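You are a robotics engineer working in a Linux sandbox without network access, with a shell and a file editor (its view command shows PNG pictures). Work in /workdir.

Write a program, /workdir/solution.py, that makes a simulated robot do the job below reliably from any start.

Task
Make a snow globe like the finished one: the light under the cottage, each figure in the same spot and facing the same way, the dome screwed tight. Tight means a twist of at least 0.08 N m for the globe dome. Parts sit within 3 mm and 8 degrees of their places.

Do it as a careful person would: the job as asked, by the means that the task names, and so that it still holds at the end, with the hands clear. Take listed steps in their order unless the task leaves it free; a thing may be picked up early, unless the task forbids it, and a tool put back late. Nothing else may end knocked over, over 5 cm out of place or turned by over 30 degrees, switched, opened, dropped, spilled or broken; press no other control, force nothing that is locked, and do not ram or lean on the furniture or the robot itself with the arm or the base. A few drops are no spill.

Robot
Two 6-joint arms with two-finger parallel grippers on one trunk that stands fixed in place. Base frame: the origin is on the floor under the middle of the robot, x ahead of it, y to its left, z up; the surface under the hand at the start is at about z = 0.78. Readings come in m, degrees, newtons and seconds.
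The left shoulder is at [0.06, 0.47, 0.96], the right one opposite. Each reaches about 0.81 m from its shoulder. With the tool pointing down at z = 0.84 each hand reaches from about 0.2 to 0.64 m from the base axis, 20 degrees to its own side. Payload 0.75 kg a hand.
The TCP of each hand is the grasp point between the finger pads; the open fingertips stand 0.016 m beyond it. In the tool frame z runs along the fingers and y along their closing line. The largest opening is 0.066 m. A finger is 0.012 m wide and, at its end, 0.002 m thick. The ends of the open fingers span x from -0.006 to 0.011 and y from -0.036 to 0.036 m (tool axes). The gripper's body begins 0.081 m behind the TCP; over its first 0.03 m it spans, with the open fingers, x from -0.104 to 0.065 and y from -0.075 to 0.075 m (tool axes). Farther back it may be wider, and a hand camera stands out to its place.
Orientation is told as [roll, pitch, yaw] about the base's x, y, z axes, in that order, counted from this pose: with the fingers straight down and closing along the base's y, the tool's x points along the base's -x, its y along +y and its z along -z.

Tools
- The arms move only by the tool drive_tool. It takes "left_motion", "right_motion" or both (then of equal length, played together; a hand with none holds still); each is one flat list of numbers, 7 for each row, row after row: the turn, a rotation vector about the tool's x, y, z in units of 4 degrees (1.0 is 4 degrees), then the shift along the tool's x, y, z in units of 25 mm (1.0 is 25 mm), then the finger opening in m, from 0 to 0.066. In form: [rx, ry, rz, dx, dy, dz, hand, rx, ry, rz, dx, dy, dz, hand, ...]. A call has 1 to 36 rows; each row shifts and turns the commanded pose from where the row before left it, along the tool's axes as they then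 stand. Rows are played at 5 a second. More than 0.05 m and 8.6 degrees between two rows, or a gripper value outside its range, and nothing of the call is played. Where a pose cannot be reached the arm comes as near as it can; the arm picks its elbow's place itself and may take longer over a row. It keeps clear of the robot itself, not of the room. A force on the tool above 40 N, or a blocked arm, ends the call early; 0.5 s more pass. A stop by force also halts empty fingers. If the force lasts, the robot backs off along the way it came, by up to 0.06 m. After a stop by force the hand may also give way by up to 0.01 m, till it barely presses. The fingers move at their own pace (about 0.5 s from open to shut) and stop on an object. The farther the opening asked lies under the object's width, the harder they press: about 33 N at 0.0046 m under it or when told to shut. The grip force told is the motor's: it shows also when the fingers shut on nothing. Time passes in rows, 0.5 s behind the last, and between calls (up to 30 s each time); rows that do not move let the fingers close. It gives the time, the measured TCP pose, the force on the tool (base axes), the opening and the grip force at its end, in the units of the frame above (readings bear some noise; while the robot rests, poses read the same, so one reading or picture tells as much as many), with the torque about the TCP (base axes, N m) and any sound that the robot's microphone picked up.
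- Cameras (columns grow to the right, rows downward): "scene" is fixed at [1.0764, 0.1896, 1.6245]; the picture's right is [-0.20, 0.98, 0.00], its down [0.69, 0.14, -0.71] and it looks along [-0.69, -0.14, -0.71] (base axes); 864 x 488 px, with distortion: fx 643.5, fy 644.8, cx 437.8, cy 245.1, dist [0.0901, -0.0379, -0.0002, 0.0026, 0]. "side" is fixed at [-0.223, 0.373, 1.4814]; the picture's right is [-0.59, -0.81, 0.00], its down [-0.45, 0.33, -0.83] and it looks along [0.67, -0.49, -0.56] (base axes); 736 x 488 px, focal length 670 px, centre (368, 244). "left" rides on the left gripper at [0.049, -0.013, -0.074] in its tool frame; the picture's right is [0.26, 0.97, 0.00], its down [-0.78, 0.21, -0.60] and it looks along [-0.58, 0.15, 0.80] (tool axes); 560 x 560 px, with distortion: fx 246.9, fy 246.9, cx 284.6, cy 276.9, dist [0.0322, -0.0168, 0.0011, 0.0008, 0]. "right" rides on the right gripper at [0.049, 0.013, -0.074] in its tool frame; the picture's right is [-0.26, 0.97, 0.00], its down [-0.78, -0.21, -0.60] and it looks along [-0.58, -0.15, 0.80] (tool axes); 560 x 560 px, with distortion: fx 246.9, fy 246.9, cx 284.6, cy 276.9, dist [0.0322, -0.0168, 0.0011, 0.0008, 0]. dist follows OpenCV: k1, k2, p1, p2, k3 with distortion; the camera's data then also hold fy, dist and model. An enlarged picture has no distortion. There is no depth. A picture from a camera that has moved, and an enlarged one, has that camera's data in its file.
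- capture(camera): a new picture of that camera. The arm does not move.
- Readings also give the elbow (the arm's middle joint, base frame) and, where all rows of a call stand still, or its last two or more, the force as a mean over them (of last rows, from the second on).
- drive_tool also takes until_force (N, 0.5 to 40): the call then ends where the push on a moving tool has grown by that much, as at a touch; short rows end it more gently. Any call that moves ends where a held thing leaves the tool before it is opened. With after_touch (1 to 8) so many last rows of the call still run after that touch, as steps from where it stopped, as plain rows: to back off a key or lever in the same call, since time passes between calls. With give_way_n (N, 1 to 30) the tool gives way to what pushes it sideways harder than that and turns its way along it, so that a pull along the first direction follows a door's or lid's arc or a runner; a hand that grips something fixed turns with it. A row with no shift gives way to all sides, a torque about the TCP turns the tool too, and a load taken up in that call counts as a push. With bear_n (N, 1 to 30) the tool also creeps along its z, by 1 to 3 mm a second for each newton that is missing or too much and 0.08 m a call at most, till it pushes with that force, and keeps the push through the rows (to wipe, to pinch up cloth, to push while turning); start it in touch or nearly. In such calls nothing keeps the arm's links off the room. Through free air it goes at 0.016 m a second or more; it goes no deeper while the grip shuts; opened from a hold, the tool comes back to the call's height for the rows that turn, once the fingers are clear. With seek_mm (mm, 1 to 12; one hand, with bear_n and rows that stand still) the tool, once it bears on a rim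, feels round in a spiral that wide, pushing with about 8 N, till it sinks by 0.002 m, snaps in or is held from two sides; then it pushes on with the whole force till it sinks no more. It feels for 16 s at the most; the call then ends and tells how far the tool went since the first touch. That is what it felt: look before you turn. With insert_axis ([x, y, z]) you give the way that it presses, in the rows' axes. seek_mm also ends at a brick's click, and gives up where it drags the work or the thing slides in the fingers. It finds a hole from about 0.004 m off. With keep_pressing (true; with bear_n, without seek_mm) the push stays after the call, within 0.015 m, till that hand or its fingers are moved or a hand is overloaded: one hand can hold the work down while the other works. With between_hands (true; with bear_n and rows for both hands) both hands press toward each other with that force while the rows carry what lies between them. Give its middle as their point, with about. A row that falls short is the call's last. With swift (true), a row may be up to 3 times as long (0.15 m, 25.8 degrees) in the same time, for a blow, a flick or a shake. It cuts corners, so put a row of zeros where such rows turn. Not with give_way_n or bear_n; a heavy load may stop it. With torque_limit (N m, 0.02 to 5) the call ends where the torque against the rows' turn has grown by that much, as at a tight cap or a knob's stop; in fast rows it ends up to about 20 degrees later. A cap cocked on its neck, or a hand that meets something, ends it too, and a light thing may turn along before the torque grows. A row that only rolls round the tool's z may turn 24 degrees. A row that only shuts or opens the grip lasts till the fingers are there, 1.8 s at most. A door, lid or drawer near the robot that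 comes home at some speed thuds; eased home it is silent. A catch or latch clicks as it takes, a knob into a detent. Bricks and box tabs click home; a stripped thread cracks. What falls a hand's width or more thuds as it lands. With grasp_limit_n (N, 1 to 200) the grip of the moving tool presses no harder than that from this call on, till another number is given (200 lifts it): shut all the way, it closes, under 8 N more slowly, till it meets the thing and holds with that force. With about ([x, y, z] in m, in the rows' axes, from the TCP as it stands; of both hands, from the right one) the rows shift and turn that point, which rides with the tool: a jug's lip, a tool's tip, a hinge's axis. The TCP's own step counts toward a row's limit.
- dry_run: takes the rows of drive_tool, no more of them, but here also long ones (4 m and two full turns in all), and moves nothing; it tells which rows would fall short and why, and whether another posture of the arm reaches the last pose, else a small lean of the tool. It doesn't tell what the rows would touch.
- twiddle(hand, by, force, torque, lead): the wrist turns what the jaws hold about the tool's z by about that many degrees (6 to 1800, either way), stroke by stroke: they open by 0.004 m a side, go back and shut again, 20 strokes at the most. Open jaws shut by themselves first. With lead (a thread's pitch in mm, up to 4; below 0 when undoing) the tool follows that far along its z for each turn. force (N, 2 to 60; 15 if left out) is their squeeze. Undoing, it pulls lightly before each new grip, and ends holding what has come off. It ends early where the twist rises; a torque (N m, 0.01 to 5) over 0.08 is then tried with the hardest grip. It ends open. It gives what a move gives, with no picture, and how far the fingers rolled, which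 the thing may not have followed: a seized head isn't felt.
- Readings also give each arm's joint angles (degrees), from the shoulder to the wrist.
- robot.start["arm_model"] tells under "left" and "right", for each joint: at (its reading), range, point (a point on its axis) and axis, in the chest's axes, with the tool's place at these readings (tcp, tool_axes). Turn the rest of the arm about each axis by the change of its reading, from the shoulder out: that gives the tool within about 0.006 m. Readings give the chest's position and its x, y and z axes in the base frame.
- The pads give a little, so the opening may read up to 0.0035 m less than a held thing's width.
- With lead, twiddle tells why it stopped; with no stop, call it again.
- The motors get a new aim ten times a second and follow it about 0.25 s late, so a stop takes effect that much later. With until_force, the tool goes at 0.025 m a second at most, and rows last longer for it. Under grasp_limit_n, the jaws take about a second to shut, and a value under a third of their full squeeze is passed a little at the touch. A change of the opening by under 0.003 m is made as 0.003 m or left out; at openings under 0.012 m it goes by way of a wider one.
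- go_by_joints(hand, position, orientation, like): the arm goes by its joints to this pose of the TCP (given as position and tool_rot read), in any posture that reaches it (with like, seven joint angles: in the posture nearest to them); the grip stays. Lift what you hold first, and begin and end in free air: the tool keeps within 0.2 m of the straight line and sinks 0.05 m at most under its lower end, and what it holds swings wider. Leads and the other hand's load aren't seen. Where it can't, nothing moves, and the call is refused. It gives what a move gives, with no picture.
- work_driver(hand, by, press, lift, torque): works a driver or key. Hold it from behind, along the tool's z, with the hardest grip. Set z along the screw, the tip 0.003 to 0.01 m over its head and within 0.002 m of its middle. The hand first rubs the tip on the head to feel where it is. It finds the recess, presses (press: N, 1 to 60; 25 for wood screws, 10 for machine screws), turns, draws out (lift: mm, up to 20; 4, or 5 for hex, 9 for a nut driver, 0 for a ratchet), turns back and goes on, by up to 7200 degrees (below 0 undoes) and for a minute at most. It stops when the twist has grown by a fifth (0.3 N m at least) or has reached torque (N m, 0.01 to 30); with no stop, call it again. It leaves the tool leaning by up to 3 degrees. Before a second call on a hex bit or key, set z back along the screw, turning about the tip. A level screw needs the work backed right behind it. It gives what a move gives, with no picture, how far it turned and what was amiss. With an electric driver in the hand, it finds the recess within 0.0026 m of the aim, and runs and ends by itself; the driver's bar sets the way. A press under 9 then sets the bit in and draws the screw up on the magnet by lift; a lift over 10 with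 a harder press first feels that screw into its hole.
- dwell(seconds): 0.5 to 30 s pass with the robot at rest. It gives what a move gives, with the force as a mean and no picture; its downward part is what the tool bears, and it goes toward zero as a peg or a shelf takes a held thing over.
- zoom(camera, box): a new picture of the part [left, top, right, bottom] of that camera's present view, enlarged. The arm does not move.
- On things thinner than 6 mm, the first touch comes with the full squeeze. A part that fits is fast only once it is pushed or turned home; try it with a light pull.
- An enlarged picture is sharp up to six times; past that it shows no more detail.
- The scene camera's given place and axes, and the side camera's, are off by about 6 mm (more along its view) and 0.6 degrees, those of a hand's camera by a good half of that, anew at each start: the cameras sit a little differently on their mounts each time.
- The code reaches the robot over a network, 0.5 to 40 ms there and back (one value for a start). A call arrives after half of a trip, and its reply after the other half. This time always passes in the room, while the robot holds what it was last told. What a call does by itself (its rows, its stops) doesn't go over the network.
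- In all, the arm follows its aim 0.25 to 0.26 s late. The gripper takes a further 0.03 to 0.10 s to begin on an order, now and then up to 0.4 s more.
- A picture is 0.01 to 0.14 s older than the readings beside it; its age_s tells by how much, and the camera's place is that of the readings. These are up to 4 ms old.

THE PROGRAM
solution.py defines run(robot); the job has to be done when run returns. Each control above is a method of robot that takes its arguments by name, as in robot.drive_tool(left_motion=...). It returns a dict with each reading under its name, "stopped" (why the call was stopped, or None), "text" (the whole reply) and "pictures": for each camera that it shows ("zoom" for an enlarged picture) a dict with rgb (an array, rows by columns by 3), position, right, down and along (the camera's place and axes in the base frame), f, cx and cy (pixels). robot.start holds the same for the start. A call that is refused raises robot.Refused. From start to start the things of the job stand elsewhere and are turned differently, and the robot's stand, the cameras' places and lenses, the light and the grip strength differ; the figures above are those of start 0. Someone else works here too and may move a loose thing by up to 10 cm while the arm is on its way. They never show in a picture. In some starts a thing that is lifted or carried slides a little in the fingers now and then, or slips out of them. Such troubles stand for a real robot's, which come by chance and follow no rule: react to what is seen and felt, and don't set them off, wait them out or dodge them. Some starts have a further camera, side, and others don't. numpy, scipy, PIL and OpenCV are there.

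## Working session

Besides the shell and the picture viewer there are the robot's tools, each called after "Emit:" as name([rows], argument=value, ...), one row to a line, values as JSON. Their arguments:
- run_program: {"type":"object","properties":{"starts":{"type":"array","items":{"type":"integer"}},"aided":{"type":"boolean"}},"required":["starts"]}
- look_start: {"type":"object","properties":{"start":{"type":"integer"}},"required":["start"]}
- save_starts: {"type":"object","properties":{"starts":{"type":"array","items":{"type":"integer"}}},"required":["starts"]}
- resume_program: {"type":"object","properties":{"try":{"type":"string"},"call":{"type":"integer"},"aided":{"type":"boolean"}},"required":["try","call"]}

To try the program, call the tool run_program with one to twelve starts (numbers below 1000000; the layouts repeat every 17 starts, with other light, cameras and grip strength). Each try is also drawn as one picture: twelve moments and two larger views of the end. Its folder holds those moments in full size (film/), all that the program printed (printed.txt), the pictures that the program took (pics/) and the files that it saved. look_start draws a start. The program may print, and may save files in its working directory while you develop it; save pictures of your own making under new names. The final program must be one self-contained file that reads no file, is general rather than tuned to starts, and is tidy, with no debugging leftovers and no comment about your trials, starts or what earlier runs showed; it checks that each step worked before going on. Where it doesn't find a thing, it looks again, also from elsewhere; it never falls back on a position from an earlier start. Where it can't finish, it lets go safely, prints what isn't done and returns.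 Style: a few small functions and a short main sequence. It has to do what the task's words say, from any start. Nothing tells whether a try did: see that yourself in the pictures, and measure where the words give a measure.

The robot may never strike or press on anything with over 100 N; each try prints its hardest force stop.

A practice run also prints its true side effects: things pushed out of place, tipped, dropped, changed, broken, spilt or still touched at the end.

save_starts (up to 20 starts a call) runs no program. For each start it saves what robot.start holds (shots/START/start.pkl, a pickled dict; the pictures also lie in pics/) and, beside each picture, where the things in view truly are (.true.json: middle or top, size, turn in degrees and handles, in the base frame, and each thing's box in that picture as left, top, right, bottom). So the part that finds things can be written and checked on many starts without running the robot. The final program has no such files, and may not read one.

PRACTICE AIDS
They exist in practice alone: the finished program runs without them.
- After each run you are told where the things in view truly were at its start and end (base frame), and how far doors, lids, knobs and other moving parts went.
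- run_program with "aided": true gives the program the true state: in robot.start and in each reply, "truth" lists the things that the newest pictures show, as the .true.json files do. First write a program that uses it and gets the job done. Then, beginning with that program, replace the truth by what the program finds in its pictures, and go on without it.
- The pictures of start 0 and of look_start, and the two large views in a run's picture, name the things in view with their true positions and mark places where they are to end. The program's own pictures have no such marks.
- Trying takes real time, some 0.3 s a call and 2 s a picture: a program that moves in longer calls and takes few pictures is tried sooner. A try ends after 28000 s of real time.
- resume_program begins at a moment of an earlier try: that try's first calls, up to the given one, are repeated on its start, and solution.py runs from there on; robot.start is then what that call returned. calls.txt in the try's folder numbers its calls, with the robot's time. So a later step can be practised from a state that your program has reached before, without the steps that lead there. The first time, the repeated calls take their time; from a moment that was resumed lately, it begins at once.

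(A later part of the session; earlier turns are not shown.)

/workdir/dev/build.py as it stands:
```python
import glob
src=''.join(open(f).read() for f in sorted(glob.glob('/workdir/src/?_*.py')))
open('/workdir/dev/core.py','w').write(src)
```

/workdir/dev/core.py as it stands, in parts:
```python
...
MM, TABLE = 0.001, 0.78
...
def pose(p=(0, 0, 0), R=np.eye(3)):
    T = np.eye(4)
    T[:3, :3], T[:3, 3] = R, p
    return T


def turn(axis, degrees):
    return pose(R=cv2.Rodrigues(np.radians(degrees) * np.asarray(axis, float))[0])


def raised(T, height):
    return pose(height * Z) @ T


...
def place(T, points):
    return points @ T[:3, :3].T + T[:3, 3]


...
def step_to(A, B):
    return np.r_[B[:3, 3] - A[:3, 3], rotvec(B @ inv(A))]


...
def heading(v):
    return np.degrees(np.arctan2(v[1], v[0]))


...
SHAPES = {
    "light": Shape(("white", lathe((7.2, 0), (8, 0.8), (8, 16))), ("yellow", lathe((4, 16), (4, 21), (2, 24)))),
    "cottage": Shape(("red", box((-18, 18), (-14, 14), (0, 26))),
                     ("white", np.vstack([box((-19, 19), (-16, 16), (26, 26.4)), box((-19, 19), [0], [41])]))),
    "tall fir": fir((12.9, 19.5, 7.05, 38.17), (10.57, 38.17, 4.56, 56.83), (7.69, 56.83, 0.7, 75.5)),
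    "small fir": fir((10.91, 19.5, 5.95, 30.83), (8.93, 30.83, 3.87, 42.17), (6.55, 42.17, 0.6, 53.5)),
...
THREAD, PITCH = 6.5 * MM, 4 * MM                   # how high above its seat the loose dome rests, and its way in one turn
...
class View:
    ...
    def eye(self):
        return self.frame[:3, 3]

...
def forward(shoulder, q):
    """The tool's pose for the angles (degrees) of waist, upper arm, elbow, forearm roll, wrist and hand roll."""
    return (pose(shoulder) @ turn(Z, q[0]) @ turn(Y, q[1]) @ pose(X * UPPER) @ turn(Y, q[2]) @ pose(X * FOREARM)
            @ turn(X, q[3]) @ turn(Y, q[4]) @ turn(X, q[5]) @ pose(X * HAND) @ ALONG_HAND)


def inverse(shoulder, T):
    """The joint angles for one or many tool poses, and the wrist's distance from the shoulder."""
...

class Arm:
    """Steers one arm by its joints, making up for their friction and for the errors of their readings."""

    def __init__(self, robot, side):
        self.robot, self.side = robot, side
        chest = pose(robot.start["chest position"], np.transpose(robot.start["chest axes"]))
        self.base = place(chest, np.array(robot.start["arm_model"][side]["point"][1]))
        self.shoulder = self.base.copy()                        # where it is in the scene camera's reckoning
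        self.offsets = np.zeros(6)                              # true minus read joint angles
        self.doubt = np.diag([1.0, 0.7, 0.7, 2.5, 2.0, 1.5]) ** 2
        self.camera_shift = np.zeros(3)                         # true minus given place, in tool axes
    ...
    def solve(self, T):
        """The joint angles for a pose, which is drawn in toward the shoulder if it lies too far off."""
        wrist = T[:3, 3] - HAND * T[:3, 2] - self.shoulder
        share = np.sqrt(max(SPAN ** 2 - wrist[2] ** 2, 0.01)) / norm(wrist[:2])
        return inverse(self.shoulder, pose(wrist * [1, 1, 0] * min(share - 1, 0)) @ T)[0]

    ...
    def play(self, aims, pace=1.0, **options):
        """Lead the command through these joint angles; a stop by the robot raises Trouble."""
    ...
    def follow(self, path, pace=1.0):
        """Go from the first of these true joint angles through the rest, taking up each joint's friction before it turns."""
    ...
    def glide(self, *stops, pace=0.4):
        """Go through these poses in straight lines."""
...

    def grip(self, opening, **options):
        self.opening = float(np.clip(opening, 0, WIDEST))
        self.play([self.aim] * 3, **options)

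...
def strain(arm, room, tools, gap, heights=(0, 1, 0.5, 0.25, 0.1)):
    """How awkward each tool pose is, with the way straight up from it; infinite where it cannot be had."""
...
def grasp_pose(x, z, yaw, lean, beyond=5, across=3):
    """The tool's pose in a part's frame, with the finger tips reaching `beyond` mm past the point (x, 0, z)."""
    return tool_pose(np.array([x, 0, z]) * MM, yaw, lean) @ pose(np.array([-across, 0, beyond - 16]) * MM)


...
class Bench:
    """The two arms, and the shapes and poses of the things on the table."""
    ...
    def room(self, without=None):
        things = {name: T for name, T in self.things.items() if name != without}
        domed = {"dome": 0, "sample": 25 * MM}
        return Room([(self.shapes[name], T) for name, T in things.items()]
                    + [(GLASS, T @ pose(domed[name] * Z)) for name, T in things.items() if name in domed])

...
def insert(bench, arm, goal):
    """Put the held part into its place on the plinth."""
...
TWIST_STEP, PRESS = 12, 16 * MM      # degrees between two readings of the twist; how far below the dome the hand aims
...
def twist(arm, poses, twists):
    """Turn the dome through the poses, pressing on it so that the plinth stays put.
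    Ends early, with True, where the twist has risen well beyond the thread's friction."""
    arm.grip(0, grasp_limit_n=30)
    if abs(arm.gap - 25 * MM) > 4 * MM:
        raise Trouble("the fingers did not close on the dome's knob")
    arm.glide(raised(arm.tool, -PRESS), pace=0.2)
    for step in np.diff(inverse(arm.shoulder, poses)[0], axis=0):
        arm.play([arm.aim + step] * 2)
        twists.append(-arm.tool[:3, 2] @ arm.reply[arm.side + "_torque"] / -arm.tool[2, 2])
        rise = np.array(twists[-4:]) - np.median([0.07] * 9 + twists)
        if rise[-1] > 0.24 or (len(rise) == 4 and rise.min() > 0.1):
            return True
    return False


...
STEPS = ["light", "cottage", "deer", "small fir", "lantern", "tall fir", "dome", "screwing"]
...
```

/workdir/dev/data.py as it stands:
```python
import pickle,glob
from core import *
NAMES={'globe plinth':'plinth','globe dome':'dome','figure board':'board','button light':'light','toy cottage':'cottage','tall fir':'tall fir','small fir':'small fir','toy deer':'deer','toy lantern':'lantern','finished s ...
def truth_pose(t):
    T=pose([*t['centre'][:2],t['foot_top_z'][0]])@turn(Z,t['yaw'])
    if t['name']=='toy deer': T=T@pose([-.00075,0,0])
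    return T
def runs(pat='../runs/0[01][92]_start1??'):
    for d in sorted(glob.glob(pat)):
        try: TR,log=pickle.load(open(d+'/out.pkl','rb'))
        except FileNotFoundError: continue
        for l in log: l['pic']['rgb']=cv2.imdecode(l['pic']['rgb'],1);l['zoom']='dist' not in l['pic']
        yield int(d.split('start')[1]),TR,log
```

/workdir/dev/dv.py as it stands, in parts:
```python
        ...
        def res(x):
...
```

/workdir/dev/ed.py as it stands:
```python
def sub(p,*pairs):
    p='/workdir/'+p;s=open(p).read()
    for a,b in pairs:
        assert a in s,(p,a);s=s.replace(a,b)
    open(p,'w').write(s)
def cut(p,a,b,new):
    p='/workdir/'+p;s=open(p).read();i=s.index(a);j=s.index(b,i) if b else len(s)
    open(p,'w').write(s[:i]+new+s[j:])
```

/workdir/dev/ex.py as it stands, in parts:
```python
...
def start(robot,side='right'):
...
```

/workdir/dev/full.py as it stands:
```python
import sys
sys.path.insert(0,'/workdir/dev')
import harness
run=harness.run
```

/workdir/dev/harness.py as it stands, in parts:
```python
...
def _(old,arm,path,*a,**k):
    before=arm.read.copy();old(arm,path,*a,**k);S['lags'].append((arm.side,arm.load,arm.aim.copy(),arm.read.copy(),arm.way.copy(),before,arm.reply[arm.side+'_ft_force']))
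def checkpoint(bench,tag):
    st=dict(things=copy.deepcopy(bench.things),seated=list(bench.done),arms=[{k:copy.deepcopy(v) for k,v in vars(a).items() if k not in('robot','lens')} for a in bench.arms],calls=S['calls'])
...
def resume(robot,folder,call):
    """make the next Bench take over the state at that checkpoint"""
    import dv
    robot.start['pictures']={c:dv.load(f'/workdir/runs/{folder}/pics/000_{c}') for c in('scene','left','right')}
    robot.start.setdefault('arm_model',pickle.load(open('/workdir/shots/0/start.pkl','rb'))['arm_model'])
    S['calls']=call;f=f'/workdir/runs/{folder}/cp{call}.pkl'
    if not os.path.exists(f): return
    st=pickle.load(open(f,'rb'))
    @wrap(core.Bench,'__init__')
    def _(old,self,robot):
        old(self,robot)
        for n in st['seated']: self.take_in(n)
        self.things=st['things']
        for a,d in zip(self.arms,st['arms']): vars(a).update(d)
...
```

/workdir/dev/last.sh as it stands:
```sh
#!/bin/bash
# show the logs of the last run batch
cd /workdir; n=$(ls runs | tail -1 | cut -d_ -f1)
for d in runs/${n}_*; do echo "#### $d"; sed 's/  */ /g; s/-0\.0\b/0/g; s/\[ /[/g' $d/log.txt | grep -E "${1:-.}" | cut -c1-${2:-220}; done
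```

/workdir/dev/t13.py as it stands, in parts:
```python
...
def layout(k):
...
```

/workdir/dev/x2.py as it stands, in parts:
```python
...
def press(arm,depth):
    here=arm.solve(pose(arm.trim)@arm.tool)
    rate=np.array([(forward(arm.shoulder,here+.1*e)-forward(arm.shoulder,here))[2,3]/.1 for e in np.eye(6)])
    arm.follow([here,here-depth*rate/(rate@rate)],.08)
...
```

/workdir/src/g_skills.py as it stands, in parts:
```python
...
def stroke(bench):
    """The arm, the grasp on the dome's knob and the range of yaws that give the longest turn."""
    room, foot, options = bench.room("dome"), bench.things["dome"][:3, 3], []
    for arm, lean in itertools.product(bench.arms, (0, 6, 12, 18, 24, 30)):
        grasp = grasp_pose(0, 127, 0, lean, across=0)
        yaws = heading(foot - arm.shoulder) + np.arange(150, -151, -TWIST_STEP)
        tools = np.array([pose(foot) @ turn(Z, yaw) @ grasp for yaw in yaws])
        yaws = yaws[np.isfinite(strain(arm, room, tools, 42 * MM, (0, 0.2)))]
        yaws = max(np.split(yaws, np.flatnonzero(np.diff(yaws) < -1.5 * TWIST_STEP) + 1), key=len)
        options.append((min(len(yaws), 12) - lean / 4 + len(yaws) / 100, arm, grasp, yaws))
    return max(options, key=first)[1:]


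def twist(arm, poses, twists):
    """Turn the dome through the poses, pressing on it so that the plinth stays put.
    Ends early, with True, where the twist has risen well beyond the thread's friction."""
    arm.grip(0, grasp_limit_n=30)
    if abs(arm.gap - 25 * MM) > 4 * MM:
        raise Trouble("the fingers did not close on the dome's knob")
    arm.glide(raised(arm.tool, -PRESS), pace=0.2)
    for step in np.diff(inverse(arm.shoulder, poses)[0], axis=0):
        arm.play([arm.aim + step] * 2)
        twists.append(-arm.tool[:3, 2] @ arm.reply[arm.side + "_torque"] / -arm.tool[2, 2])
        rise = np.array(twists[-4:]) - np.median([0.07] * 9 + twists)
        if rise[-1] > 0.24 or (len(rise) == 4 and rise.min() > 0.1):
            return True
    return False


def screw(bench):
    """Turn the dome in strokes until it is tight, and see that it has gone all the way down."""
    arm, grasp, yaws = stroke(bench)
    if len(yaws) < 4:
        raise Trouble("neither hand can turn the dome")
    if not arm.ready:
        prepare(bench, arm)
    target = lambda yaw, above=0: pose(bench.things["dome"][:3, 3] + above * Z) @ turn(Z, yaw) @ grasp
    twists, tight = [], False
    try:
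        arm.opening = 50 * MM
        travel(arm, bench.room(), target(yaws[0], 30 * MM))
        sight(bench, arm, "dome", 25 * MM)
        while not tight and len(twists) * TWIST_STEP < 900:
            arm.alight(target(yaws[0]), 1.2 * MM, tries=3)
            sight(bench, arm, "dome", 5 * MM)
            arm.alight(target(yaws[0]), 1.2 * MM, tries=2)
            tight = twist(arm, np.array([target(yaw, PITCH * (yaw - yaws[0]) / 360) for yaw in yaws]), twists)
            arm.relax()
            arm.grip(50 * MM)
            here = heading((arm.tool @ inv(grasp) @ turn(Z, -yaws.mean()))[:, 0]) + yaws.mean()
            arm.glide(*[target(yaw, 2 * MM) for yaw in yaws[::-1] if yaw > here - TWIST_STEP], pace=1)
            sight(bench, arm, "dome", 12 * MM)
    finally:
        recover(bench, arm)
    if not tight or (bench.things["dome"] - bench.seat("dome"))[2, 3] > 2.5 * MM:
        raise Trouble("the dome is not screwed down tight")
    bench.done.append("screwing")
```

```bash
cd /workdir; dev/last.sh . 170
```

```text
#### runs/038_start110
 639 CP 354 survey
 646 SURVEY v1 sam 33 0.444,-0.443,1 y-1
 646 == dome right lean [20.0 20.0] w 0.0262 from [0.524, -0.254, 0.781] to seat 0.1s
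 653 v2 dome 0.55 shift [-6.6 -2.9] [0.0 0.0 0.5 0.3 0 9.3]
 659 v3 dome 0.55 shift [0.1 -0.1] [0.0 0.0 -0.8 0.0 -0.1 1.4]
 666 gap 24.8 F 19.2 miss [-0.7 -0.3 -0.1] trim [1.3 0.5 3.5]
 675 v4 plinth 0.45 shift [6.6 1.4] held 0.57 moved 1.0,0.2 rel [0.8 5.7 98.9] tilt [-0.9 0.6] Fz -12.5 miss [-0.7 -0.3 -0.1] then [-35.9 168.5 124.3]
 681 v5 plinth 0.44 shift [0.3 -0.2] held 0.56 moved 0.4,0.1 rel [-1.4 -2.6 88.2] tilt [-0.5 0.8] Fz 7.7 miss [-0.5 1.8 -2.0] then [0.0 0.0 0.0]
 688 v6 plinth 0.42 shift [0.3 -0.2] held 0.50 moved 0.3,0.2 rel [-0.5 -2.2 48.1] tilt [-0.2 0.5] Fz 2.7 miss [-1.0 0.9 2.3] then [0.0 0.0 0.0]
 695 v7 plinth 0.39 shift [0 0.2] held 0.43 moved 0.2,0.1 rel [2.7 -0.6 18.0] tilt [-0.2 0.5] Fz 6.7 miss [0.6 -1.3 0.8] then [0.0 0.0 0.0]
 707 v8 plinth 0.47 shift [0.4 0.5] held 0.33 moved 0.5,0.4 rel [2.0 -2.6 7.3] tilt [-0.7 0.5] Fz 6.1 miss [0.4 -0.7 -1.1] then [-0.7 -0.2 -5.3]
 709 v9 plinth 0.47 shift [-0.5 0.2] held 0.34 moved 1.7,0.9 rel [2.0 -4.0 7.3] tilt [-0.8 1.1] Fz 4.9 miss [0.4 -0.7 -1.1] then [0.0 0.7 -5.5]
 715 before letting go TRUE rel [0.0 0 6.5] yaw -135 tilt 1 pl [0.486, -0.081] -83.0
 715 after TRUE rel [0.0 0 6.5] yaw -135 tilt 0 pl [0.486, -0.081] -83.0
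 716 v10 plinth 0.38 shift [-0.2 0.2] [0.0 0.0 -0.2 -0.1 -0.5 0.2]
 716 v11 SEAT dome 0.37 [0.2 -0.5 7.5] tilt 0.4 yaw -0.2
 719 CP 398 survey
 724 CP 400 screw
 730 v12 dome 0.43 shift [-2.9 -0.1] [0.0 0.0 -0.5 0.2 0 -7.7]
 732 v13 dome 0.45 shift [0.0 -0.1] [0.0 0.0 0.1 0 0 0.0]
 737 gap 24.8 F 33.2 miss [0.3 0.2 0.6] trim [-0.6 1.1 4.5]
 751 twists 1 -6 1 2 1 11 4 3 6 5 2 False Fz -2.0 dome 0.881 pl -85.0 [0.484, -0.079]
 759 v14 dome 0.43 shift [2.1 -1.2] [0.0 0.0 -1.4 0.0 0.1 -3.4]
 762 v15 dome 0.44 shift [-0.1 -0.2] [0.0 0.0 0.1 0 0 0.4]
 766 gap 24.8 F 32.8 miss [0 -0.6 -1.1] trim [-0.5 1.3 4.0]
 780 twists 5 1 1 -3 6 9 1 2 6 8 6 False Fz -0.5 dome 0.88 pl -83.0 [0.483, -0.081]
 788 v16 dome 0.45 shift [1.4 2.4] [0.0 0.0 -1.6 0.0 0 -3.9]
 792 v17 dome 0.43 shift [-0.1 -0.2] [0.0 0.0 0.1 0 0 -0.1]
 796 gap 24.4 F 33.1 miss [0.1 -0.6 -0.6] trim [-0.1 0.8 6.9]
 810 twists -1 -2 1 -1 -1 5 -4 -1 -1 1 3 False Fz -9.1 dome 0.881 pl -134.0 [0.481, -0.087]
 818 v18 dome 0.39 shift [3.1 4.8] [0.0 0.0 -0.9 0 0.0 3.2]
 823 v19 dome 0.41 shift [0.2 0] [0.0 0.0 0 0.0 0.0 0.2]
 826 gap 24.8 F 32.6 miss [-0.9 0 -1.5] trim [0.7 0.5 5.9]
 841 twists -7 -6 10 6 4 5 4 9 5 2 5 False Fz 6.4 dome 0.877 pl -139.0 [0.479, -0.082]
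 849 v20 dome 0.43 shift [0.8 -4.3] [0.0 0.0 -1.6 0.0 0.0 -3.7]
 851 v21 dome 0.39 shift [-0.2 -0.1] [0.0 0.0 0.2 0 0 0.2]
 856 gap 24.4 F 32.5 miss [-0.4 0.5 0] trim [0.5 -0.1 2.8]
 867 twists 0 -4 7 6 -2 22 24 54 True Fz 8.2 dome 0.876 pl -146.0 [0.48, -0.079]
 874 v22 dome 0.40 shift [-1.0 -2.8] [0.0 0.0 -0.7 0.0 0 -0.7]
 879 twists height 1.0
 884 PRINT The snow globe is finished.
 884 FINAL lig ok cot ok tal ok sma ok dee ok lan ok dom ok plinth [0.48, -0.079] -146.0
 884 END
```

```bash
cd /workdir/dev; cat > /tmp/e.py <<'E'
from ed import *
sub('src/d_arm.py',('''    def grip(self, opening''','''    def press(self, depth):
        """Push straight down on what the tool rests on, as if to go this much deeper. Gives the joint angles aimed at."""
        here = self.solve(pose(self.trim) @ self.tool)
        lever = np.array([(self.tool - forward(self.shoulder, self.joints + e))[2, 3] for e in 0.1 * np.eye(6)]) / 0.1
        there = here + depth * GIVE * lever / (GIVE @ lever ** 2)
        self.follow([here, there], pace=0.2)
        return there

    def grip(self, opening'''),
('''

class Arm:''','''GIVE = np.array([1, 1, 1, 3, 3, 3])                         # how soft the joints are, one against another


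class Arm:'''))
sub('src/g_skills.py',('''    arm.glide(raised(arm.tool, -PRESS), pace=0.2)
    for step in np.diff(inverse(arm.shoulder, poses)[0], axis=0):
        arm.play([arm.aim + step] * 2)
''','''    path = inverse(arm.shoulder, poses)[0]
    path += arm.press(PRESS) - path[0]
    for step in zip(path, path[1:]):
        arm.follow(step)
'''))
sub('dev/harness.py',("arm.reply[arm.side+'_ft_force']))\ndef checkpoint","arm.reply[arm.side+'_ft_force'],arm.reply[arm.side+'_torque']))\ndef checkpoint"))
E
PYTHONPATH=. python3 /tmp/e.py; python3 build.py; cd ..; cat > solution.py <<'E'
import sys; sys.path.insert(0,'/workdir/dev')
from harness import *
import harness
def main(robot):
    core.STEPS[:]=["screwing"];core.run(robot)
def run(robot):
    resume(robot,'038_start110',398);robot.start['pictures']={c:__import__('dv').load(f'/workdir/runs/031_start110/pics/000_{c}') for c in('scene','left','right')};harness.run(robot,main)
E
ls runs/038_start110/pics | head -3; head -3 runs/038_start110/calls.txt
cat > dev/t27.py <<'E'
import pickle,sys
from core import *
np.set_printoptions(precision=2,suppress=True,linewidth=200)
L=[l for d in sys.argv[1:] for l in pickle.load(open(f'../runs/{d}/dump.pkl','rb'))[1]]
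E,Tq=[],[]
for side,load,aim,read,way,before,F,M in L:
    T=forward(np.zeros(3),read);J=np.array([step_to(T,forward(np.zeros(3),read+.01*e)) for e in np.eye(6)])/np.radians(.01)
    Tq.append(J@np.r_[F,M]);E.append(np.radians(aim-read))
E,Tq=np.array(E),np.array(Tq)
for j in range(6):
    r=np.corrcoef(E[:,j],Tq[:,j])[0,1];print(j,'K',round(np.sign(r)*Tq[:,j].std()/E[:,j].std()),'r',round(r,2),'tau range',np.percentile(Tq[:,j],[5,95]))
E
```

```text
404_scene.json
404_scene.png
405_zoom.json
1 4.4 s drive_tool
2 8.2 s drive_tool
3 8.2 s capture
```

```bash
cd /workdir; python3 - <<'E'
s=open('dev/harness.py').read()
s=s.replace("dv.load(f'/workdir/runs/{folder}/pics/000_{c}')","dv.load(sorted(__import__('glob').glob(f'/workdir/runs/*{folder[3:]}/pics/000_{c}.png'))[-1][:-4])")
s+='''
def part(folder,call,steps=None,main=None):
    def go(robot):
        resume(robot,folder,call)
        if steps: core.STEPS[:]=core.STEPS[core.STEPS.index(steps[0]):core.STEPS.index(steps[-1])+1]
        run(robot,main)
    return go
'''
open('dev/harness.py','w').write(s)
E
cat > dev/res.sh <<'E'
#!/bin/bash
# res.sh folder call first [last]
cat > /workdir/solution.py <<F
import sys; sys.path.insert(0,'/workdir/dev')
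import harness
run=harness.part('$1',$2,['$3','${4:-screwing}'])
F
E
chmod +x dev/res.sh; dev/res.sh 038_start110 398 screwing
```

```text
(no output)
```

Emit:
resume_program(try="038_start110", call=398, aided=true)

```text
start 110: the program ran to its end; ended at 882 s after 104 calls; force stops 0; side effects: none; picture: runs/039_start110/film.png
truly, at the start (base frame, m): globe plinth middle [0.491, -0.079, 0.798], turned -86.0 degrees; button light middle [0.364, 0.091, 0.792], turned -138.0 degrees; toy cottage middle [0.511, 0.065, 0.816], turned 50.0 degrees; tall fir middle [0.615, 0.081, 0.818], turned 163.0 degrees; small fir middle [0.435, -0.216, 0.807], turned -156.0 degrees; toy deer middle [0.421, 0.117, 0.81], turned -91.0 degrees; toy lantern middle [0.492, 0.172, 0.819], turned -91.0 degrees; globe dome middle [0.528, -0.245, 0.85], turned 177.0 degrees; figure board middle [0.456, 0.118, 0.788], turned -91.0 degrees; finished snow globe middle [0.45, -0.431, 0.863], turned -71.0 degrees; soft dusting brush middle [0.624, -0.36, 0.785], turned -87.0 degrees; flat paintbrush middle [0.659, -0.35, 0.785], turned -82.0 degrees; clear wrapper middle [0.687, 0.022, 0.785], its own corners [[0.653, 0.026, 0.78], [0.661, 0.002, 0.78], [0.72, 0.025, 0.78], [0.715, 0.039, 0.781]], 72% lying open; small sorting dish middle [0.725, -0.24, 0.793], turned -90.0 degrees; paste spatula middle [0.776, -0.056, 0.787], turned -147.0 degrees
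truly, at the end (base frame, m): globe plinth middle [0.493, -0.091, 0.798], turned -81.0 degrees; toy cottage middle [0.514, -0.088, 0.832], turned -81.0 degrees; tall fir middle [0.495, -0.055, 0.844], turned 86.0 degrees; small fir middle [0.506, -0.126, 0.833], turned -93.0 degrees; toy deer middle [0.463, -0.082, 0.83], turned -81.0 degrees; toy lantern middle [0.467, -0.117, 0.839], turned 49.0 degrees; globe dome middle [0.493, -0.091, 0.876], turned -36.0 degrees; finished snow globe middle [0.45, -0.431, 0.863], turned -71.0 degrees; soft dusting brush middle [0.624, -0.36, 0.785], turned -87.0 degrees
The snow globe is finished.
```

```bash
cd /workdir; dev/last.sh 'twists|PRINT|FINAL|Error|!!' 170; cd dev; python3 t27.py 039_start110
```

```text
#### runs/039_start110
 754 twists 11 12 2 2 -3 -5 -9 -10 -4 -9 0 False Fz 2.1 dome 0.88 pl -79.0 [0.488, -0.083]
 787 twists 3 -2 1 2 1 -6 -6 -8 -7 -9 -10 False Fz 0.2 dome 0.879 pl -70.0 [0.494, -0.088]
 818 twists 13 5 3 -3 -6 -4 -5 -8 -4 -6 -3 False Fz 1.5 dome 0.877 pl -65.0 [0.494, -0.093]
 851 twists 0 5 -1 -5 -11 -8 -10 -4 -1 16 16 False Fz 4.9 dome 0.876 pl -76.0 [0.495, -0.092]
 868 twists 36 True Fz 12.8 dome 0.876 pl -81.0 [0.494, -0.09]
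 877 twists height 0.7
 882 PRINT The snow globe is finished.
 882 FINAL cot ok tal ok sma ok dee ok lan ok dom ok plinth [0.493, -0.091] -81.0
0 K -513 r -0.4 tau range [-2.37  2.2 ]
1 K -131 r -0.1 tau range [-7.71  3.35]
2 K -556 r -0.51 tau range [-8.82  6.88]
3 K -59 r -0.65 tau range [-0.2  0.7]
4 K 605 r 0.58 tau range [-6.5   5.64]
5 K -12 r -0.58 tau range [-0.12  0.09]
```

```bash
cd /workdir/dev; cat t13.py | head -30
```

```text
import sys,time,types,json,glob,pickle
from core import *
from data import *
np.set_printoptions(precision=2,suppress=True,linewidth=170)
def layout(k):
    th={}
    for f in glob.glob(f'../shots/{k}/pics/*.true.json'):
        j=json.load(open(f));j=j if isinstance(j,list) else j.get('things',j)
        for t in j:
            if t['name'] in NAMES:
                T=truth_pose(t)
                if t['tilt']>60: T=resting(NAMES[t['name']],np.array(t['centre'][:2]),TABLE,(137.4,0),t['yaw'])
                th[NAMES[t['name']]]=T
    return th
if __name__=='__main__':
  arms=[types.SimpleNamespace(side=s,shoulder=np.array([.06,y,1.0])) for s,y in(('L',.47),('R',-.47))]
  st=pickle.load(open('../shots/0/start.pkl','rb'))
  for a,s in zip(arms,('left','right')): a.shoulder=Arm(types.SimpleNamespace(start=st),s).shoulder
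  for k in map(int,sys.argv[1:]):
    th=layout(k);out=[];t0=time.time()
    th.setdefault('sample',th['dome']@pose()) if False else None
    b=Bench.__new__(Bench);b.things=th;b.shapes=SHAPES;b.seated=[]
    if 'sample' not in th: th['sample']=pose(th['dome'][:3,3]-[0,.175,0])
    if len(th)<10: print(k,'missing',set(SHAPES)-set(th));continue
    for name in ('light','cottage','deer','small fir','lantern','tall fir','dome'):
        s=name+':'
        for step in range(5):
            try: m=plan(arms,b.room(name),name,th[name],th['plinth']@pose(np.array(SEATS[name])*MM))
            except Trouble: s+='FAIL';break
            l=[np.degrees(np.arctan2(-T[2,0],-T[2,2])) for T in(m.start@m.grasp,m.goal@m.grasp)]
```

```bash
cd /workdir/dev; sed -i 's/b.seated=\[\]/b.done=[]/' t13.py; cat > t28.py <<'E'
from t13 import *
st=pickle.load(open('../shots/0/start.pkl','rb'))
arms=[Arm(types.SimpleNamespace(start=st),s) for s in('left','right')]
for k in range(17):
    th=layout(k);b=Bench.__new__(Bench);b.shapes=SHAPES;b.done=[]
    b.things={n:th[n] for n in('plinth','board')};b.things['sample']=th.get('sample',pose(th['dome'][:3,3]-[0,.175,0]));foot=th['plinth'][:3,3]+.0315*Z;room=b.room();o=[]
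    for arm in arms:
      r=[]
      for lean in (0,4,8,12,18,24):
        grasp = grasp_pose(0, 127, 0, lean, across=0)
        yaws = heading(foot - arm.shoulder) + np.arange(150, -151, -TWIST_STEP)
        tools = np.array([pose(foot) @ turn(Z, yaw) @ grasp for yaw in yaws])
        yaws = yaws[np.isfinite(strain(arm, room, tools, 42 * MM, (0, 0.2)))]
        r.append(len(max(np.split(yaws, np.flatnonzero(np.diff(yaws) < -1.5 * TWIST_STEP) + 1), key=len)))
      o.append(r)
    print(k,foot[:2],*o)
E
python3 t28.py; python3 -c "
import pickle;st=pickle.load(open('/workdir/shots/0/start.pkl','rb'));print(st['arm_model']['right']['range'])"
```

```text
0 [ 0.5  -0.14] [0, 0, 0, 0, 0, 0] [26, 16, 16, 16, 16, 16]
1 [ 0.43 -0.13] [0, 0, 0, 0, 0, 0] [26, 26, 26, 26, 24, 22]
2 [ 0.49 -0.25] [0, 0, 0, 0, 0, 0] [26, 26, 26, 26, 26, 26]
3 [ 0.36 -0.18] [0, 0, 0, 0, 0, 0] [26, 26, 26, 26, 26, 26]
4 [ 0.38 -0.18] [0, 0, 0, 0, 0, 0] [26, 26, 26, 26, 26, 26]
5 [ 0.48 -0.12] [0, 0, 0, 0, 0, 0] [26, 18, 16, 16, 16, 16]
6 [ 0.4  -0.07] [0, 0, 0, 0, 0, 2] [26, 26, 26, 22, 20, 18]
7 [ 0.37 -0.14] [0, 0, 0, 0, 0, 0] [26, 26, 26, 26, 26, 26]
8 [ 0.49 -0.08] [0, 0, 0, 0, 0, 0] [0, 0, 2, 8, 10, 12]
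9 [ 0.45 -0.1 ] [0, 0, 0, 0, 0, 0] [26, 22, 18, 18, 16, 16]
10 [ 0.32 -0.2 ] [0, 0, 0, 0, 0, 0] [26, 26, 26, 26, 26, 26]
11 [ 0.35 -0.05] [0, 0, 0, 4, 8, 10] [26, 26, 26, 26, 22, 20]
12 [ 0.46 -0.08] [0, 0, 0, 0, 0, 0] [0, 10, 12, 14, 14, 14]
13 [ 0.43 -0.14] [0, 0, 0, 0, 0, 0] [26, 26, 26, 26, 26, 24]
14 [ 0.36 -0.16] [0, 0, 0, 0, 0, 0] [26, 26, 26, 26, 26, 26]
15 [ 0.38 -0.14] [0, 0, 0, 0, 0, 0] [26, 26, 26, 26, 26, 26]
16 [ 0.34 -0.07] [0, 0, 0, 0, 8, 10] [26, 26, 26, 26, 26, 24]
[[-175.0, 175.0], [-104.0, 70.0], [0.0, 0.0], [2.0, 178.0], [-175.0, 175.0], [-105.0, 126.0], [-175.0, 175.0]]
```

```bash
cd /workdir/dev; cat > /tmp/e.py <<'E'
from ed import *
sub('src/g_skills.py',('(0, 6, 12, 18, 24, 30)','(0, 4, 8, 12, 18, 24)'),('- lean / 4 +','- lean / 2 +'),
('np.median([0.07] * 9 + twists)','max(np.median([0.07] * 9 + twists), 0.07)'),
('twists, tight = [], False','twists, tight = [], 0'),
('while not tight and len','while tight < 2 and len'),
('''            tight = twist(arm, np.array([target(yaw, PITCH * (yaw - yaws[0]) / 360) for yaw in yaws]), twists)
''','''            poses = np.array([target(yaw, PITCH * (yaw - yaws[0]) / 360) for yaw in yaws])
            tight = tight + 1 if twist(arm, poses, twists) else 0
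'''),
('if not tight or (bench','if tight < 2 or (bench'),
('"""Turn the dome in strokes until it is tight, and see','"""Turn the dome in strokes until two in a row find it tight, and see'))
E
PYTHONPATH=. python3 /tmp/e.py; python3 build.py
```

```text
(no output)
```

Emit:
resume_program(try="038_start110", call=398, aided=true)

```text
start 110: the program ran to its end; ended at 895 s after 114 calls; force stops 0; side effects: none; picture: runs/040_start110/film.png
truly, at the start (base frame, m): globe plinth middle [0.491, -0.079, 0.798], turned -86.0 degrees; button light middle [0.364, 0.091, 0.792], turned -138.0 degrees; toy cottage middle [0.511, 0.065, 0.816], turned 50.0 degrees; tall fir middle [0.615, 0.081, 0.818], turned 163.0 degrees; small fir middle [0.435, -0.216, 0.807], turned -156.0 degrees; toy deer middle [0.421, 0.117, 0.81], turned -91.0 degrees; toy lantern middle [0.492, 0.172, 0.819], turned -91.0 degrees; globe dome middle [0.528, -0.245, 0.85], turned 177.0 degrees; figure board middle [0.456, 0.118, 0.788], turned -91.0 degrees; finished snow globe middle [0.45, -0.431, 0.863], turned -71.0 degrees; soft dusting brush middle [0.624, -0.36, 0.785], turned -87.0 degrees; flat paintbrush middle [0.659, -0.35, 0.785], turned -82.0 degrees; clear wrapper middle [0.687, 0.022, 0.785], its own corners [[0.653, 0.026, 0.78], [0.661, 0.002, 0.78], [0.72, 0.025, 0.78], [0.715, 0.039, 0.781]], 72% lying open; small sorting dish middle [0.725, -0.24, 0.793], turned -90.0 degrees; paste spatula middle [0.776, -0.056, 0.787], turned -147.0 degrees
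truly, at the end (base frame, m): globe plinth middle [0.496, -0.097, 0.798], turned -85.0 degrees; toy cottage middle [0.518, -0.095, 0.832], turned -84.0 degrees; tall fir middle [0.501, -0.06, 0.844], turned 82.0 degrees; small fir middle [0.508, -0.132, 0.833], turned -97.0 degrees; toy deer middle [0.468, -0.087, 0.83], turned -85.0 degrees; toy lantern middle [0.469, -0.122, 0.839], turned 45.0 degrees; globe dome middle [0.496, -0.097, 0.876], turned -39.0 degrees; finished snow globe middle [0.45, -0.431, 0.863], turned -71.0 degrees; soft dusting brush middle [0.624, -0.36, 0.785], turned -87.0 degrees
The snow globe is finished.
```

```bash
cd /workdir; dev/last.sh 'twists|PRINT|FINAL|Error|!!' 170
```

```text
#### runs/040_start110
 754 twists 1 6 -3 -2 0 -2 -3 -2 -5 False Fz -0.7 dome 0.881 pl -74.0 [0.491, -0.089]
 779 twists 4 1 -3 -1 -3 -3 -2 -5 -5 False Fz 0.3 dome 0.879 pl -64.0 [0.498, -0.095]
 807 twists -3 4 -2 2 1 0 -2 -4 -3 False Fz 3.6 dome 0.878 pl -63.0 [0.498, -0.095]
 836 twists 0 1 2 -3 -4 -2 -2 -8 -1 False Fz 3.5 dome 0.877 pl -61.0 [0.497, -0.097]
 866 twists -2 5 -1 0 8 13 30 38 True Fz 2.2 dome 0.876 pl -74.0 [0.497, -0.097]
 882 twists 32 True Fz 12.7 dome 0.876 pl -85.0 [0.496, -0.097]
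 890 twists height 1.2
 895 PRINT The snow globe is finished.
 895 FINAL cot ok tal ok sma ok dee ok lan ok dom ok plinth [0.496, -0.097] -85.0
```

```bash
cd /workdir/dev; cat > /tmp/a.py <<'E'
import sys,pickle; sys.path.insert(0,'/workdir/dev')
from core import *
np.set_printoptions(precision=1,suppress=True,linewidth=200,floatmode='fixed')
L=pickle.load(open('/workdir/runs/040_start110/dump.pkl','rb'))[1]
a=pickle.load(open('/workdir/runs/038_start110/cp398.pkl','rb'))['arms'][1]
for side,load,aim,read,way,before,F,M in L[3:32]:
    T=forward(a['shoulder'],read+a['offsets']);p=place(T,np.array([0,0,.011]))
    print(read[[0,1,2,5]],'lag',aim-read,p*1e3,F)
E
python3 /tmp/a.py | sed 's/  */ /g; s/\[ /[/g; s/-0\.0\b/0/g'
```

```text
[38.8 -33.9 30.8 -59.2] lag [0.1 -2.1 -0.3 0.3 0 0] [489.0 -85.7 938.2] [15.4, 10.7, -1.2]
[38.7 -34.0 30.0 -59.0] lag [-0.1 -1.9 0.2 0.3 -0.4 -0.2] [489.9 -85.6 943.4] [25.3, 20.3, 5.1]
[38.7 -34.0 31.0 -59.3] lag [-0.1 -2.1 0 0.2 -0.3 -0.1] [489.5 -86.3 938.1] [26.4, 22.5, 5.6]
[38.6 -33.5 30.1 -59.4] lag [0.0 1.8 -0.3 -0.1 0.4 0.2] [488.0 -90.2 937.8] [3.6, 1.8, 16.2]
[39.2 -35.8 34.3 -47.0] lag [0.2 -0.4 -0.1 -0.3 -0.5 0.4] [487.7 -89.6 938.1] [19.1, 13.5, 12.1]
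[39.9 -37.8 37.7 -34.4] lag [0.2 -0.2 -0.4 -0.1 -0.1 0.4] [488.7 -89.8 938.1] [11.6, 8.4, 9.4]
[40.7 -38.7 39.3 -21.4] lag [0.3 -0.4 0.1 -0.3 -0.5 0.4] [489.3 -89.4 938.4] [17.3, 13.7, 12.7]
[41.9 -39.1 40.0 -7.6] lag [0.1 -0.6 0.5 0.1 -0.6 0.0] [489.8 -88.1 938.7] [17.4, 14.1, 11.2]
[42.8 -39.2 40.3 5.5] lag [0.2 -0.5 0.2 -0.2 -0.2 0.2] [490.3 -88.0 938.6] [16.6, 14.3, 10.5]
[43.8 -38.4 38.9 19.1] lag [0.2 1.5 -0.6 0.0 0.3 0] [491.2 -88.0 938.3] [-8.1, -8.3, 6.2]
[44.6 -36.9 36.3 32.2] lag [0.2 1.1 0.1 0.0 -0.2 -0.1] [491.4 -88.2 937.9] [-18.3, -19.2, 1.0]
[45.3 -35.3 33.5 44.9] lag [0.3 1.2 -0.3 0.1 0.2 0] [492.0 -89.0 937.6] [-18.2, -19.9, 2.3]
[45.9 -32.9 29.4 57.0] lag [0.3 1.2 -0.3 0.3 0.3 0] [492.3 -89.4 937.3] [-17.4, -21.1, -0.7]
[38.6 -34.4 30.3 -59.3] lag [0 0.6 -1.2 0.1 0.5 0.1] [490.2 -86.1 946.0] [-25.8, -18.0, -7.4]
[37.6 -34.3 31.4 -60.2] lag [-0.1 -1.9 0 0.3 -0.1 -0.3] [495.9 -94.2 939.5] [24.2, 19.3, 5.5]
[37.5 -34.4 32.1 -60.4] lag [0.1 -1.9 -0.2 0.2 -0.1 -0.1] [495.8 -95.5 937.1] [26.0, 20.6, 5.0]
[37.5 -34.0 31.3 -60.6] lag [0.0 1.9 -0.3 -0.2 0.4 0.3] [493.8 -98.8 936.8] [-14.0, -9.7, 7.3]
[38.0 -36.0 34.9 -47.9] lag [0.4 -0.7 0.5 0.0 -0.7 0.2] [495.8 -99.2 936.9] [14.8, 9.6, 9.0]
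[38.5 -37.7 38.0 -35.5] lag [0.5 -0.7 0.5 -0.3 -0.8 0.4] [496.5 -99.3 936.8] [18.7, 11.9, 12.7]
[39.5 -39.0 40.2 -22.3] lag [0.4 -0.6 0.4 -0.1 -0.6 0.2] [496.6 -98.7 936.9] [14.3, 10.6, 9.5]
[40.3 -39.8 41.7 -9.3] lag [0.6 -0.5 0.0 -0.4 -0.2 0.5] [497.1 -99.1 936.6] [18.2, 14.2, 11.4]
[41.6 -39.9 42.1 4.8] lag [0.3 -0.3 -0.2 0.1 0.1 -0.1] [496.6 -98.1 936.3] [18.4, 14.9, 10.8]
[42.5 -39.1 40.6 18.0] lag [0.3 1.5 -0.8 -0.1 0.5 0.1] [497.4 -97.5 936.3] [6.4, 3.8, 13.6]
[43.5 -37.6 37.9 31.4] lag [0.2 1.1 0.0 -0.1 -0.1 -0.2] [497.2 -96.4 936.4] [-18.3, -18.7, 1.0]
[44.4 -36.2 35.4 44.0] lag [0.2 1.3 -0.4 0.0 0.4 -0.1] [497.0 -96.1 936.0] [-18.2, -18.6, 1.5]
[44.8 -33.9 31.4 56.3] lag [0.4 1.2 -0.4 -0.1 0.6 -0.1] [498.1 -97.2 935.2] [-17.1, -18.3, 0.3]
[37.6 -34.6 31.2 -60.3] lag [0 0.6 -1.1 0.2 0.6 -0.1] [495.8 -93.7 944.2] [-25.6, -18.3, -7.0]
[36.8 -33.7 31.1 -61.0] lag [0 -2.0 -0.3 0.1 0 -0.2] [501.2 -99.7 935.1] [26.7, 21.7, 3.7]
[36.6 -33.9 30.2 -61.2] lag [0.1 -1.7 0.2 0 -0.4 0] [503.4 -101.0 941.6] [21.6, 16.8, 5.9]
```

```bash
cd /workdir; cp dev/full.py solution.py
```

```text
(no output)
```

Emit:
run_program(starts=[204,207,208,219], aided=true)

```text
start 204: the program ran to its end; ended at 269 s after 209 calls; force stops 0; side effects: none; picture: runs/041_start204/film.png
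truly, at the start (base frame, m): globe plinth middle [0.499, -0.135, 0.798], turned -16.0 degrees; button light middle [0.373, -0.119, 0.792], turned -84.0 degrees; toy cottage middle [0.357, -0.195, 0.8], turned 93.0 degrees; tall fir middle [0.558, 0.003, 0.818], turned -49.0 degrees; small fir middle [0.426, 0.194, 0.807], turned 72.0 degrees; toy deer middle [0.362, 0.058, 0.81], turned -93.0 degrees; toy lantern middle [0.434, 0.11, 0.819], turned -93.0 degrees; globe dome middle [0.391, -0.323, 0.85], turned 7.0 degrees; figure board middle [0.397, 0.056, 0.788], turned -93.0 degrees
truly, at the end (base frame, m): globe plinth middle [0.499, -0.135, 0.798], turned -16.0 degrees; button light middle [0.503, -0.113, 0.817], turned 67.0 degrees; toy cottage middle [0.357, -0.195, 0.8], turned 93.0 degrees; tall fir middle [0.558, 0.003, 0.818], turned -49.0 degrees; small fir middle [0.426, 0.194, 0.807], turned 72.0 degrees; toy deer middle [0.362, 0.058, 0.81], turned -93.0 degrees; toy lantern middle [0.434, 0.11, 0.819], turned -93.0 degrees; globe dome middle [0.391, -0.323, 0.85], turned 7.0 degrees; finished snow globe middle [0.399, -0.497, 0.863], turned -85.0 degrees; soft dusting brush middle [0.574, -0.41, 0.785], turned -87.0 degrees; flat paintbrush middle [0.609, -0.4, 0.785], turned -82.0 degrees; greeting card middle [0.63, 0.63, 0.78], turned -84.0 degrees; foam tape roll middle [0.649, 0.459, 0.785], turned -90.0 degrees; paper hat cutout middle [0.626, 0.378, 0.781], turned 101.0 degrees
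Trying again: the light is not where it was
Trying again: the light is not seen in its place
Trying again: neither hand has a way to bring the light to its place
Trying again: neither hand has a way to bring the light to its place
Trying again: neither hand has a way to bring the light to its place
Trying again: neither hand has a way to bring the light to its place
Trying again: neither hand has a way to bring the light to its place
Trying again: the light is not where it was
Trying again: neither hand has a way to bring the light to its place
Trying again: the light is not where it was
Not done: light, cottage, deer, small fir, lantern, tall fir, dome, screwing

start 207: the program ran to its end; ended at 817 s after 420 calls; force stops 0; side effects: none; picture: runs/041_start207/film.png
truly, at the start (base frame, m): globe plinth middle [0.365, -0.176, 0.798], turned 180.0 degrees; button light middle [0.481, -0.04, 0.792], turned 101.0 degrees; toy cottage middle [0.472, 0.112, 0.8], turned -68.0 degrees; tall fir middle [0.409, 0.251, 0.818], turned -139.0 degrees; small fir middle [0.461, -0.266, 0.807], turned -163.0 degrees; toy deer middle [0.312, 0.027, 0.81], turned -88.0 degrees; toy lantern middle [0.38, 0.085, 0.819], turned -88.0 degrees; globe dome middle [0.345, -0.337, 0.85], turned -13.0 degrees; figure board middle [0.347, 0.029, 0.788], turned -88.0 degrees; clear wrapper middle [0.587, -0.028, 0.785], its own corners [[0.553, -0.024, 0.78], [0.561, -0.048, 0.78], [0.62, -0.025, 0.78], [0.615, -0.011, 0.781]], 72% lying open; fox card middle [0.579, 0.277, 0.781], turned -48.0 degrees; frosted paper sprig middle [0.604, 0.301, 0.78], turned 45.0 degrees; paper deer cutout middle [0.627, 0.282, 0.781], turned 23.0 degrees; fine paintbrush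 middle [0.65, -0.05, 0.783], turned 23.0 degrees; Christmas frame middle [0.707, 0.122, 0.794], turned -86.0 degrees; paper hat cutout middle [0.576, 0.378, 0.781], turned 101.0 degrees
truly, at the end (base frame, m): globe plinth middle [0.371, -0.179, 0.798], turned 178.0 degrees; button light middle [0.371, -0.201, 0.817], turned 11.0 degrees; toy cottage middle [0.371, -0.201, 0.832], turned 178.0 degrees; tall fir middle [0.407, -0.189, 0.844], turned -47.0 degrees; small fir middle [0.335, -0.186, 0.833], turned -105.0 degrees; toy deer middle [0.386, -0.152, 0.83], turned 178.0 degrees; toy lantern middle [0.35, -0.149, 0.839], turned -173.0 degrees; globe dome middle [0.371, -0.179, 0.876], turned -69.0 degrees; finished snow globe middle [0.327, -0.503, 0.863], turned -85.0 degrees; soft dusting brush middle [0.524, -0.41, 0.785], turned -87.0 degrees; flat paintbrush middle [0.559, -0.4, 0.785], turned -82.0 degrees; foam tape roll middle [0.599, 0.46, 0.785], turned -90.0 degrees; greeting card middle [0.58, 0.63, 0.78], turned -84.0 degrees; paper hat cutout middle [0.576, 0.378, 0.781], turned 101.0 degrees; plywood sledge shape middle [0.611, 0.392, 0.783], turned 70.0 degrees; paper poinsettia middle [0.614, 0.395, 0.78], turned 63.0 degrees
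The snow globe is finished.

start 208: the program ran to its end; ended at 749 s after 414 calls; force stops 0; side effects: none; picture: runs/041_start208/film.png
truly, at the start (base frame, m): globe plinth middle [0.38, -0.177, 0.798], turned -93.0 degrees; button light middle [0.461, -0.064, 0.792], turned 61.0 degrees; toy cottage middle [0.368, 0.146, 0.8], turned -46.0 degrees; tall fir middle [0.502, -0.263, 0.818], turned -57.0 degrees; small fir middle [0.513, -0.187, 0.807], turned 140.0 degrees; toy deer middle [0.332, 0.012, 0.81], turned -89.0 degrees; toy lantern middle [0.401, 0.069, 0.819], turned -89.0 degrees; globe dome middle [0.334, -0.36, 0.85], turned 131.0 degrees; figure board middle [0.367, 0.013, 0.788], turned -89.0 degrees; clear wrapper middle [0.587, -0.078, 0.785], its own corners [[0.553, -0.074, 0.78], [0.561, -0.099, 0.78], [0.62, -0.075, 0.78], [0.615, -0.061, 0.781]], 72% lying open; paste spatula middle [0.676, -0.156, 0.787], turned -147.0 degrees; small sorting dish middle [0.625, -0.34, 0.793], turned -90.0 degrees; soft dusting brush middle [0.524, -0.46, 0.785], turned -87.0 degrees; finished snow globe middle [0.395, -0.548, 0.863], turned -75.0 degrees; flat paintbrush middle [0.559, -0.45, 0.785], turned -82.0 degrees; fine paintbrush middle [0.65, -0.1, 0.783], turned 23.0 degrees
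truly, at the end (base frame, m): globe plinth middle [0.378, -0.179, 0.798], turned -93.0 degrees; button light middle [0.401, -0.181, 0.817], turned 42.0 degrees; toy cottage middle [0.4, -0.18, 0.832], turned -93.0 degrees; tall fir middle [0.388, -0.144, 0.844], turned -79.0 degrees; small fir middle [0.384, -0.215, 0.833], turned 133.0 degrees; toy deer middle [0.351, -0.165, 0.83], turned -93.0 degrees; toy lantern middle [0.348, -0.199, 0.839], turned -108.0 degrees; globe dome middle [0.378, -0.179, 0.876], turned 87.0 degrees; finished snow globe middle [0.395, -0.548, 0.863], turned -75.0 degrees; soft dusting brush middle [0.524, -0.46, 0.785], turned -87.0 degrees; flat paintbrush middle [0.559, -0.45, 0.785], turned -82.0 degrees; greeting card middle [0.58, 0.58, 0.78], turned -84.0 degrees; foam tape roll middle [0.599, 0.409, 0.785], turned -90.0 degrees; paper hat cutout middle [0.576, 0.328, 0.781], turned 101.0 degrees; plywood sledge shape middle [0.611, 0.342, 0.783], turned 70.0 degrees; sponge middle [0.67, -0.57, 0.796]
Trying again: the plinth is not where it was
The snow globe is finished.

start 219: the program ran to its end; ended at 845 s after 501 calls; force stops 0; side effects: none; picture: runs/041_start219/film.png
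truly, at the start (base frame, m): globe plinth middle [0.383, -0.142, 0.798], turned -91.0 degrees; button light middle [0.261, 0.12, 0.792], turned 39.0 degrees; toy cottage middle [0.313, 0.229, 0.795], turned 1.0 degrees; tall fir middle [0.463, 0.027, 0.818], turned -100.0 degrees; small fir middle [0.27, -0.05, 0.807], turned 103.0 degrees; toy deer middle [0.319, 0.07, 0.81], turned -92.0 degrees; toy lantern middle [0.391, 0.123, 0.819], turned -92.0 degrees; globe dome middle [0.368, -0.324, 0.85], turned 132.0 degrees; figure board middle [0.354, 0.069, 0.788], turned -92.0 degrees; clear wrapper middle [0.587, -0.028, 0.785], its own corners [[0.553, -0.024, 0.78], [0.561, -0.048, 0.78], [0.62, -0.025, 0.78], [0.615, -0.011, 0.781]], 72% lying open; fox card middle [0.579, 0.277, 0.781], turned -48.0 degrees; frosted paper sprig middle [0.604, 0.301, 0.78], turned 45.0 degrees; paste spatula middle [0.676, -0.106, 0.787], turned -147.0 degrees; paper deer cutout middle [0.627, 0.282, 0.781], turned 23.0 degrees; fine paintbrush middle [0.65, -0.05, 0.783], turned 23.0 degrees; paper hat cutout middle [0.576, 0.378, 0.781], turned 101.0 degrees
truly, at the end (base frame, m): globe plinth middle [0.385, -0.144, 0.798], turned -95.0 degrees; button light middle [0.407, -0.146, 0.817], turned -22.0 degrees; toy cottage middle [0.406, -0.146, 0.832], turned -95.0 degrees; tall fir middle [0.396, -0.109, 0.844], turned 178.0 degrees; small fir middle [0.39, -0.18, 0.833], turned 76.0 degrees; toy deer middle [0.358, -0.128, 0.83], turned -95.0 degrees; toy lantern middle [0.353, -0.163, 0.839], turned -124.0 degrees; globe dome middle [0.385, -0.144, 0.876], turned 82.0 degrees; finished snow globe middle [0.38, -0.497, 0.863], turned -87.0 degrees; soft dusting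 brush middle [0.524, -0.41, 0.785], turned -87.0 degrees; foam tape roll middle [0.599, 0.46, 0.785], turned -90.0 degrees; greeting card middle [0.58, 0.63, 0.78], turned -84.0 degrees; paper hat cutout middle [0.576, 0.378, 0.781], turned 101.0 degrees; flat paintbrush middle [0.559, -0.4, 0.785], turned -82.0 degrees; plywood sledge shape middle [0.611, 0.392, 0.783], turned 70.0 degrees; paper poinsettia middle [0.614, 0.395, 0.78], turned 63.0 degrees
Trying again: the cottage does not sit in its place
The snow globe is finished.
```

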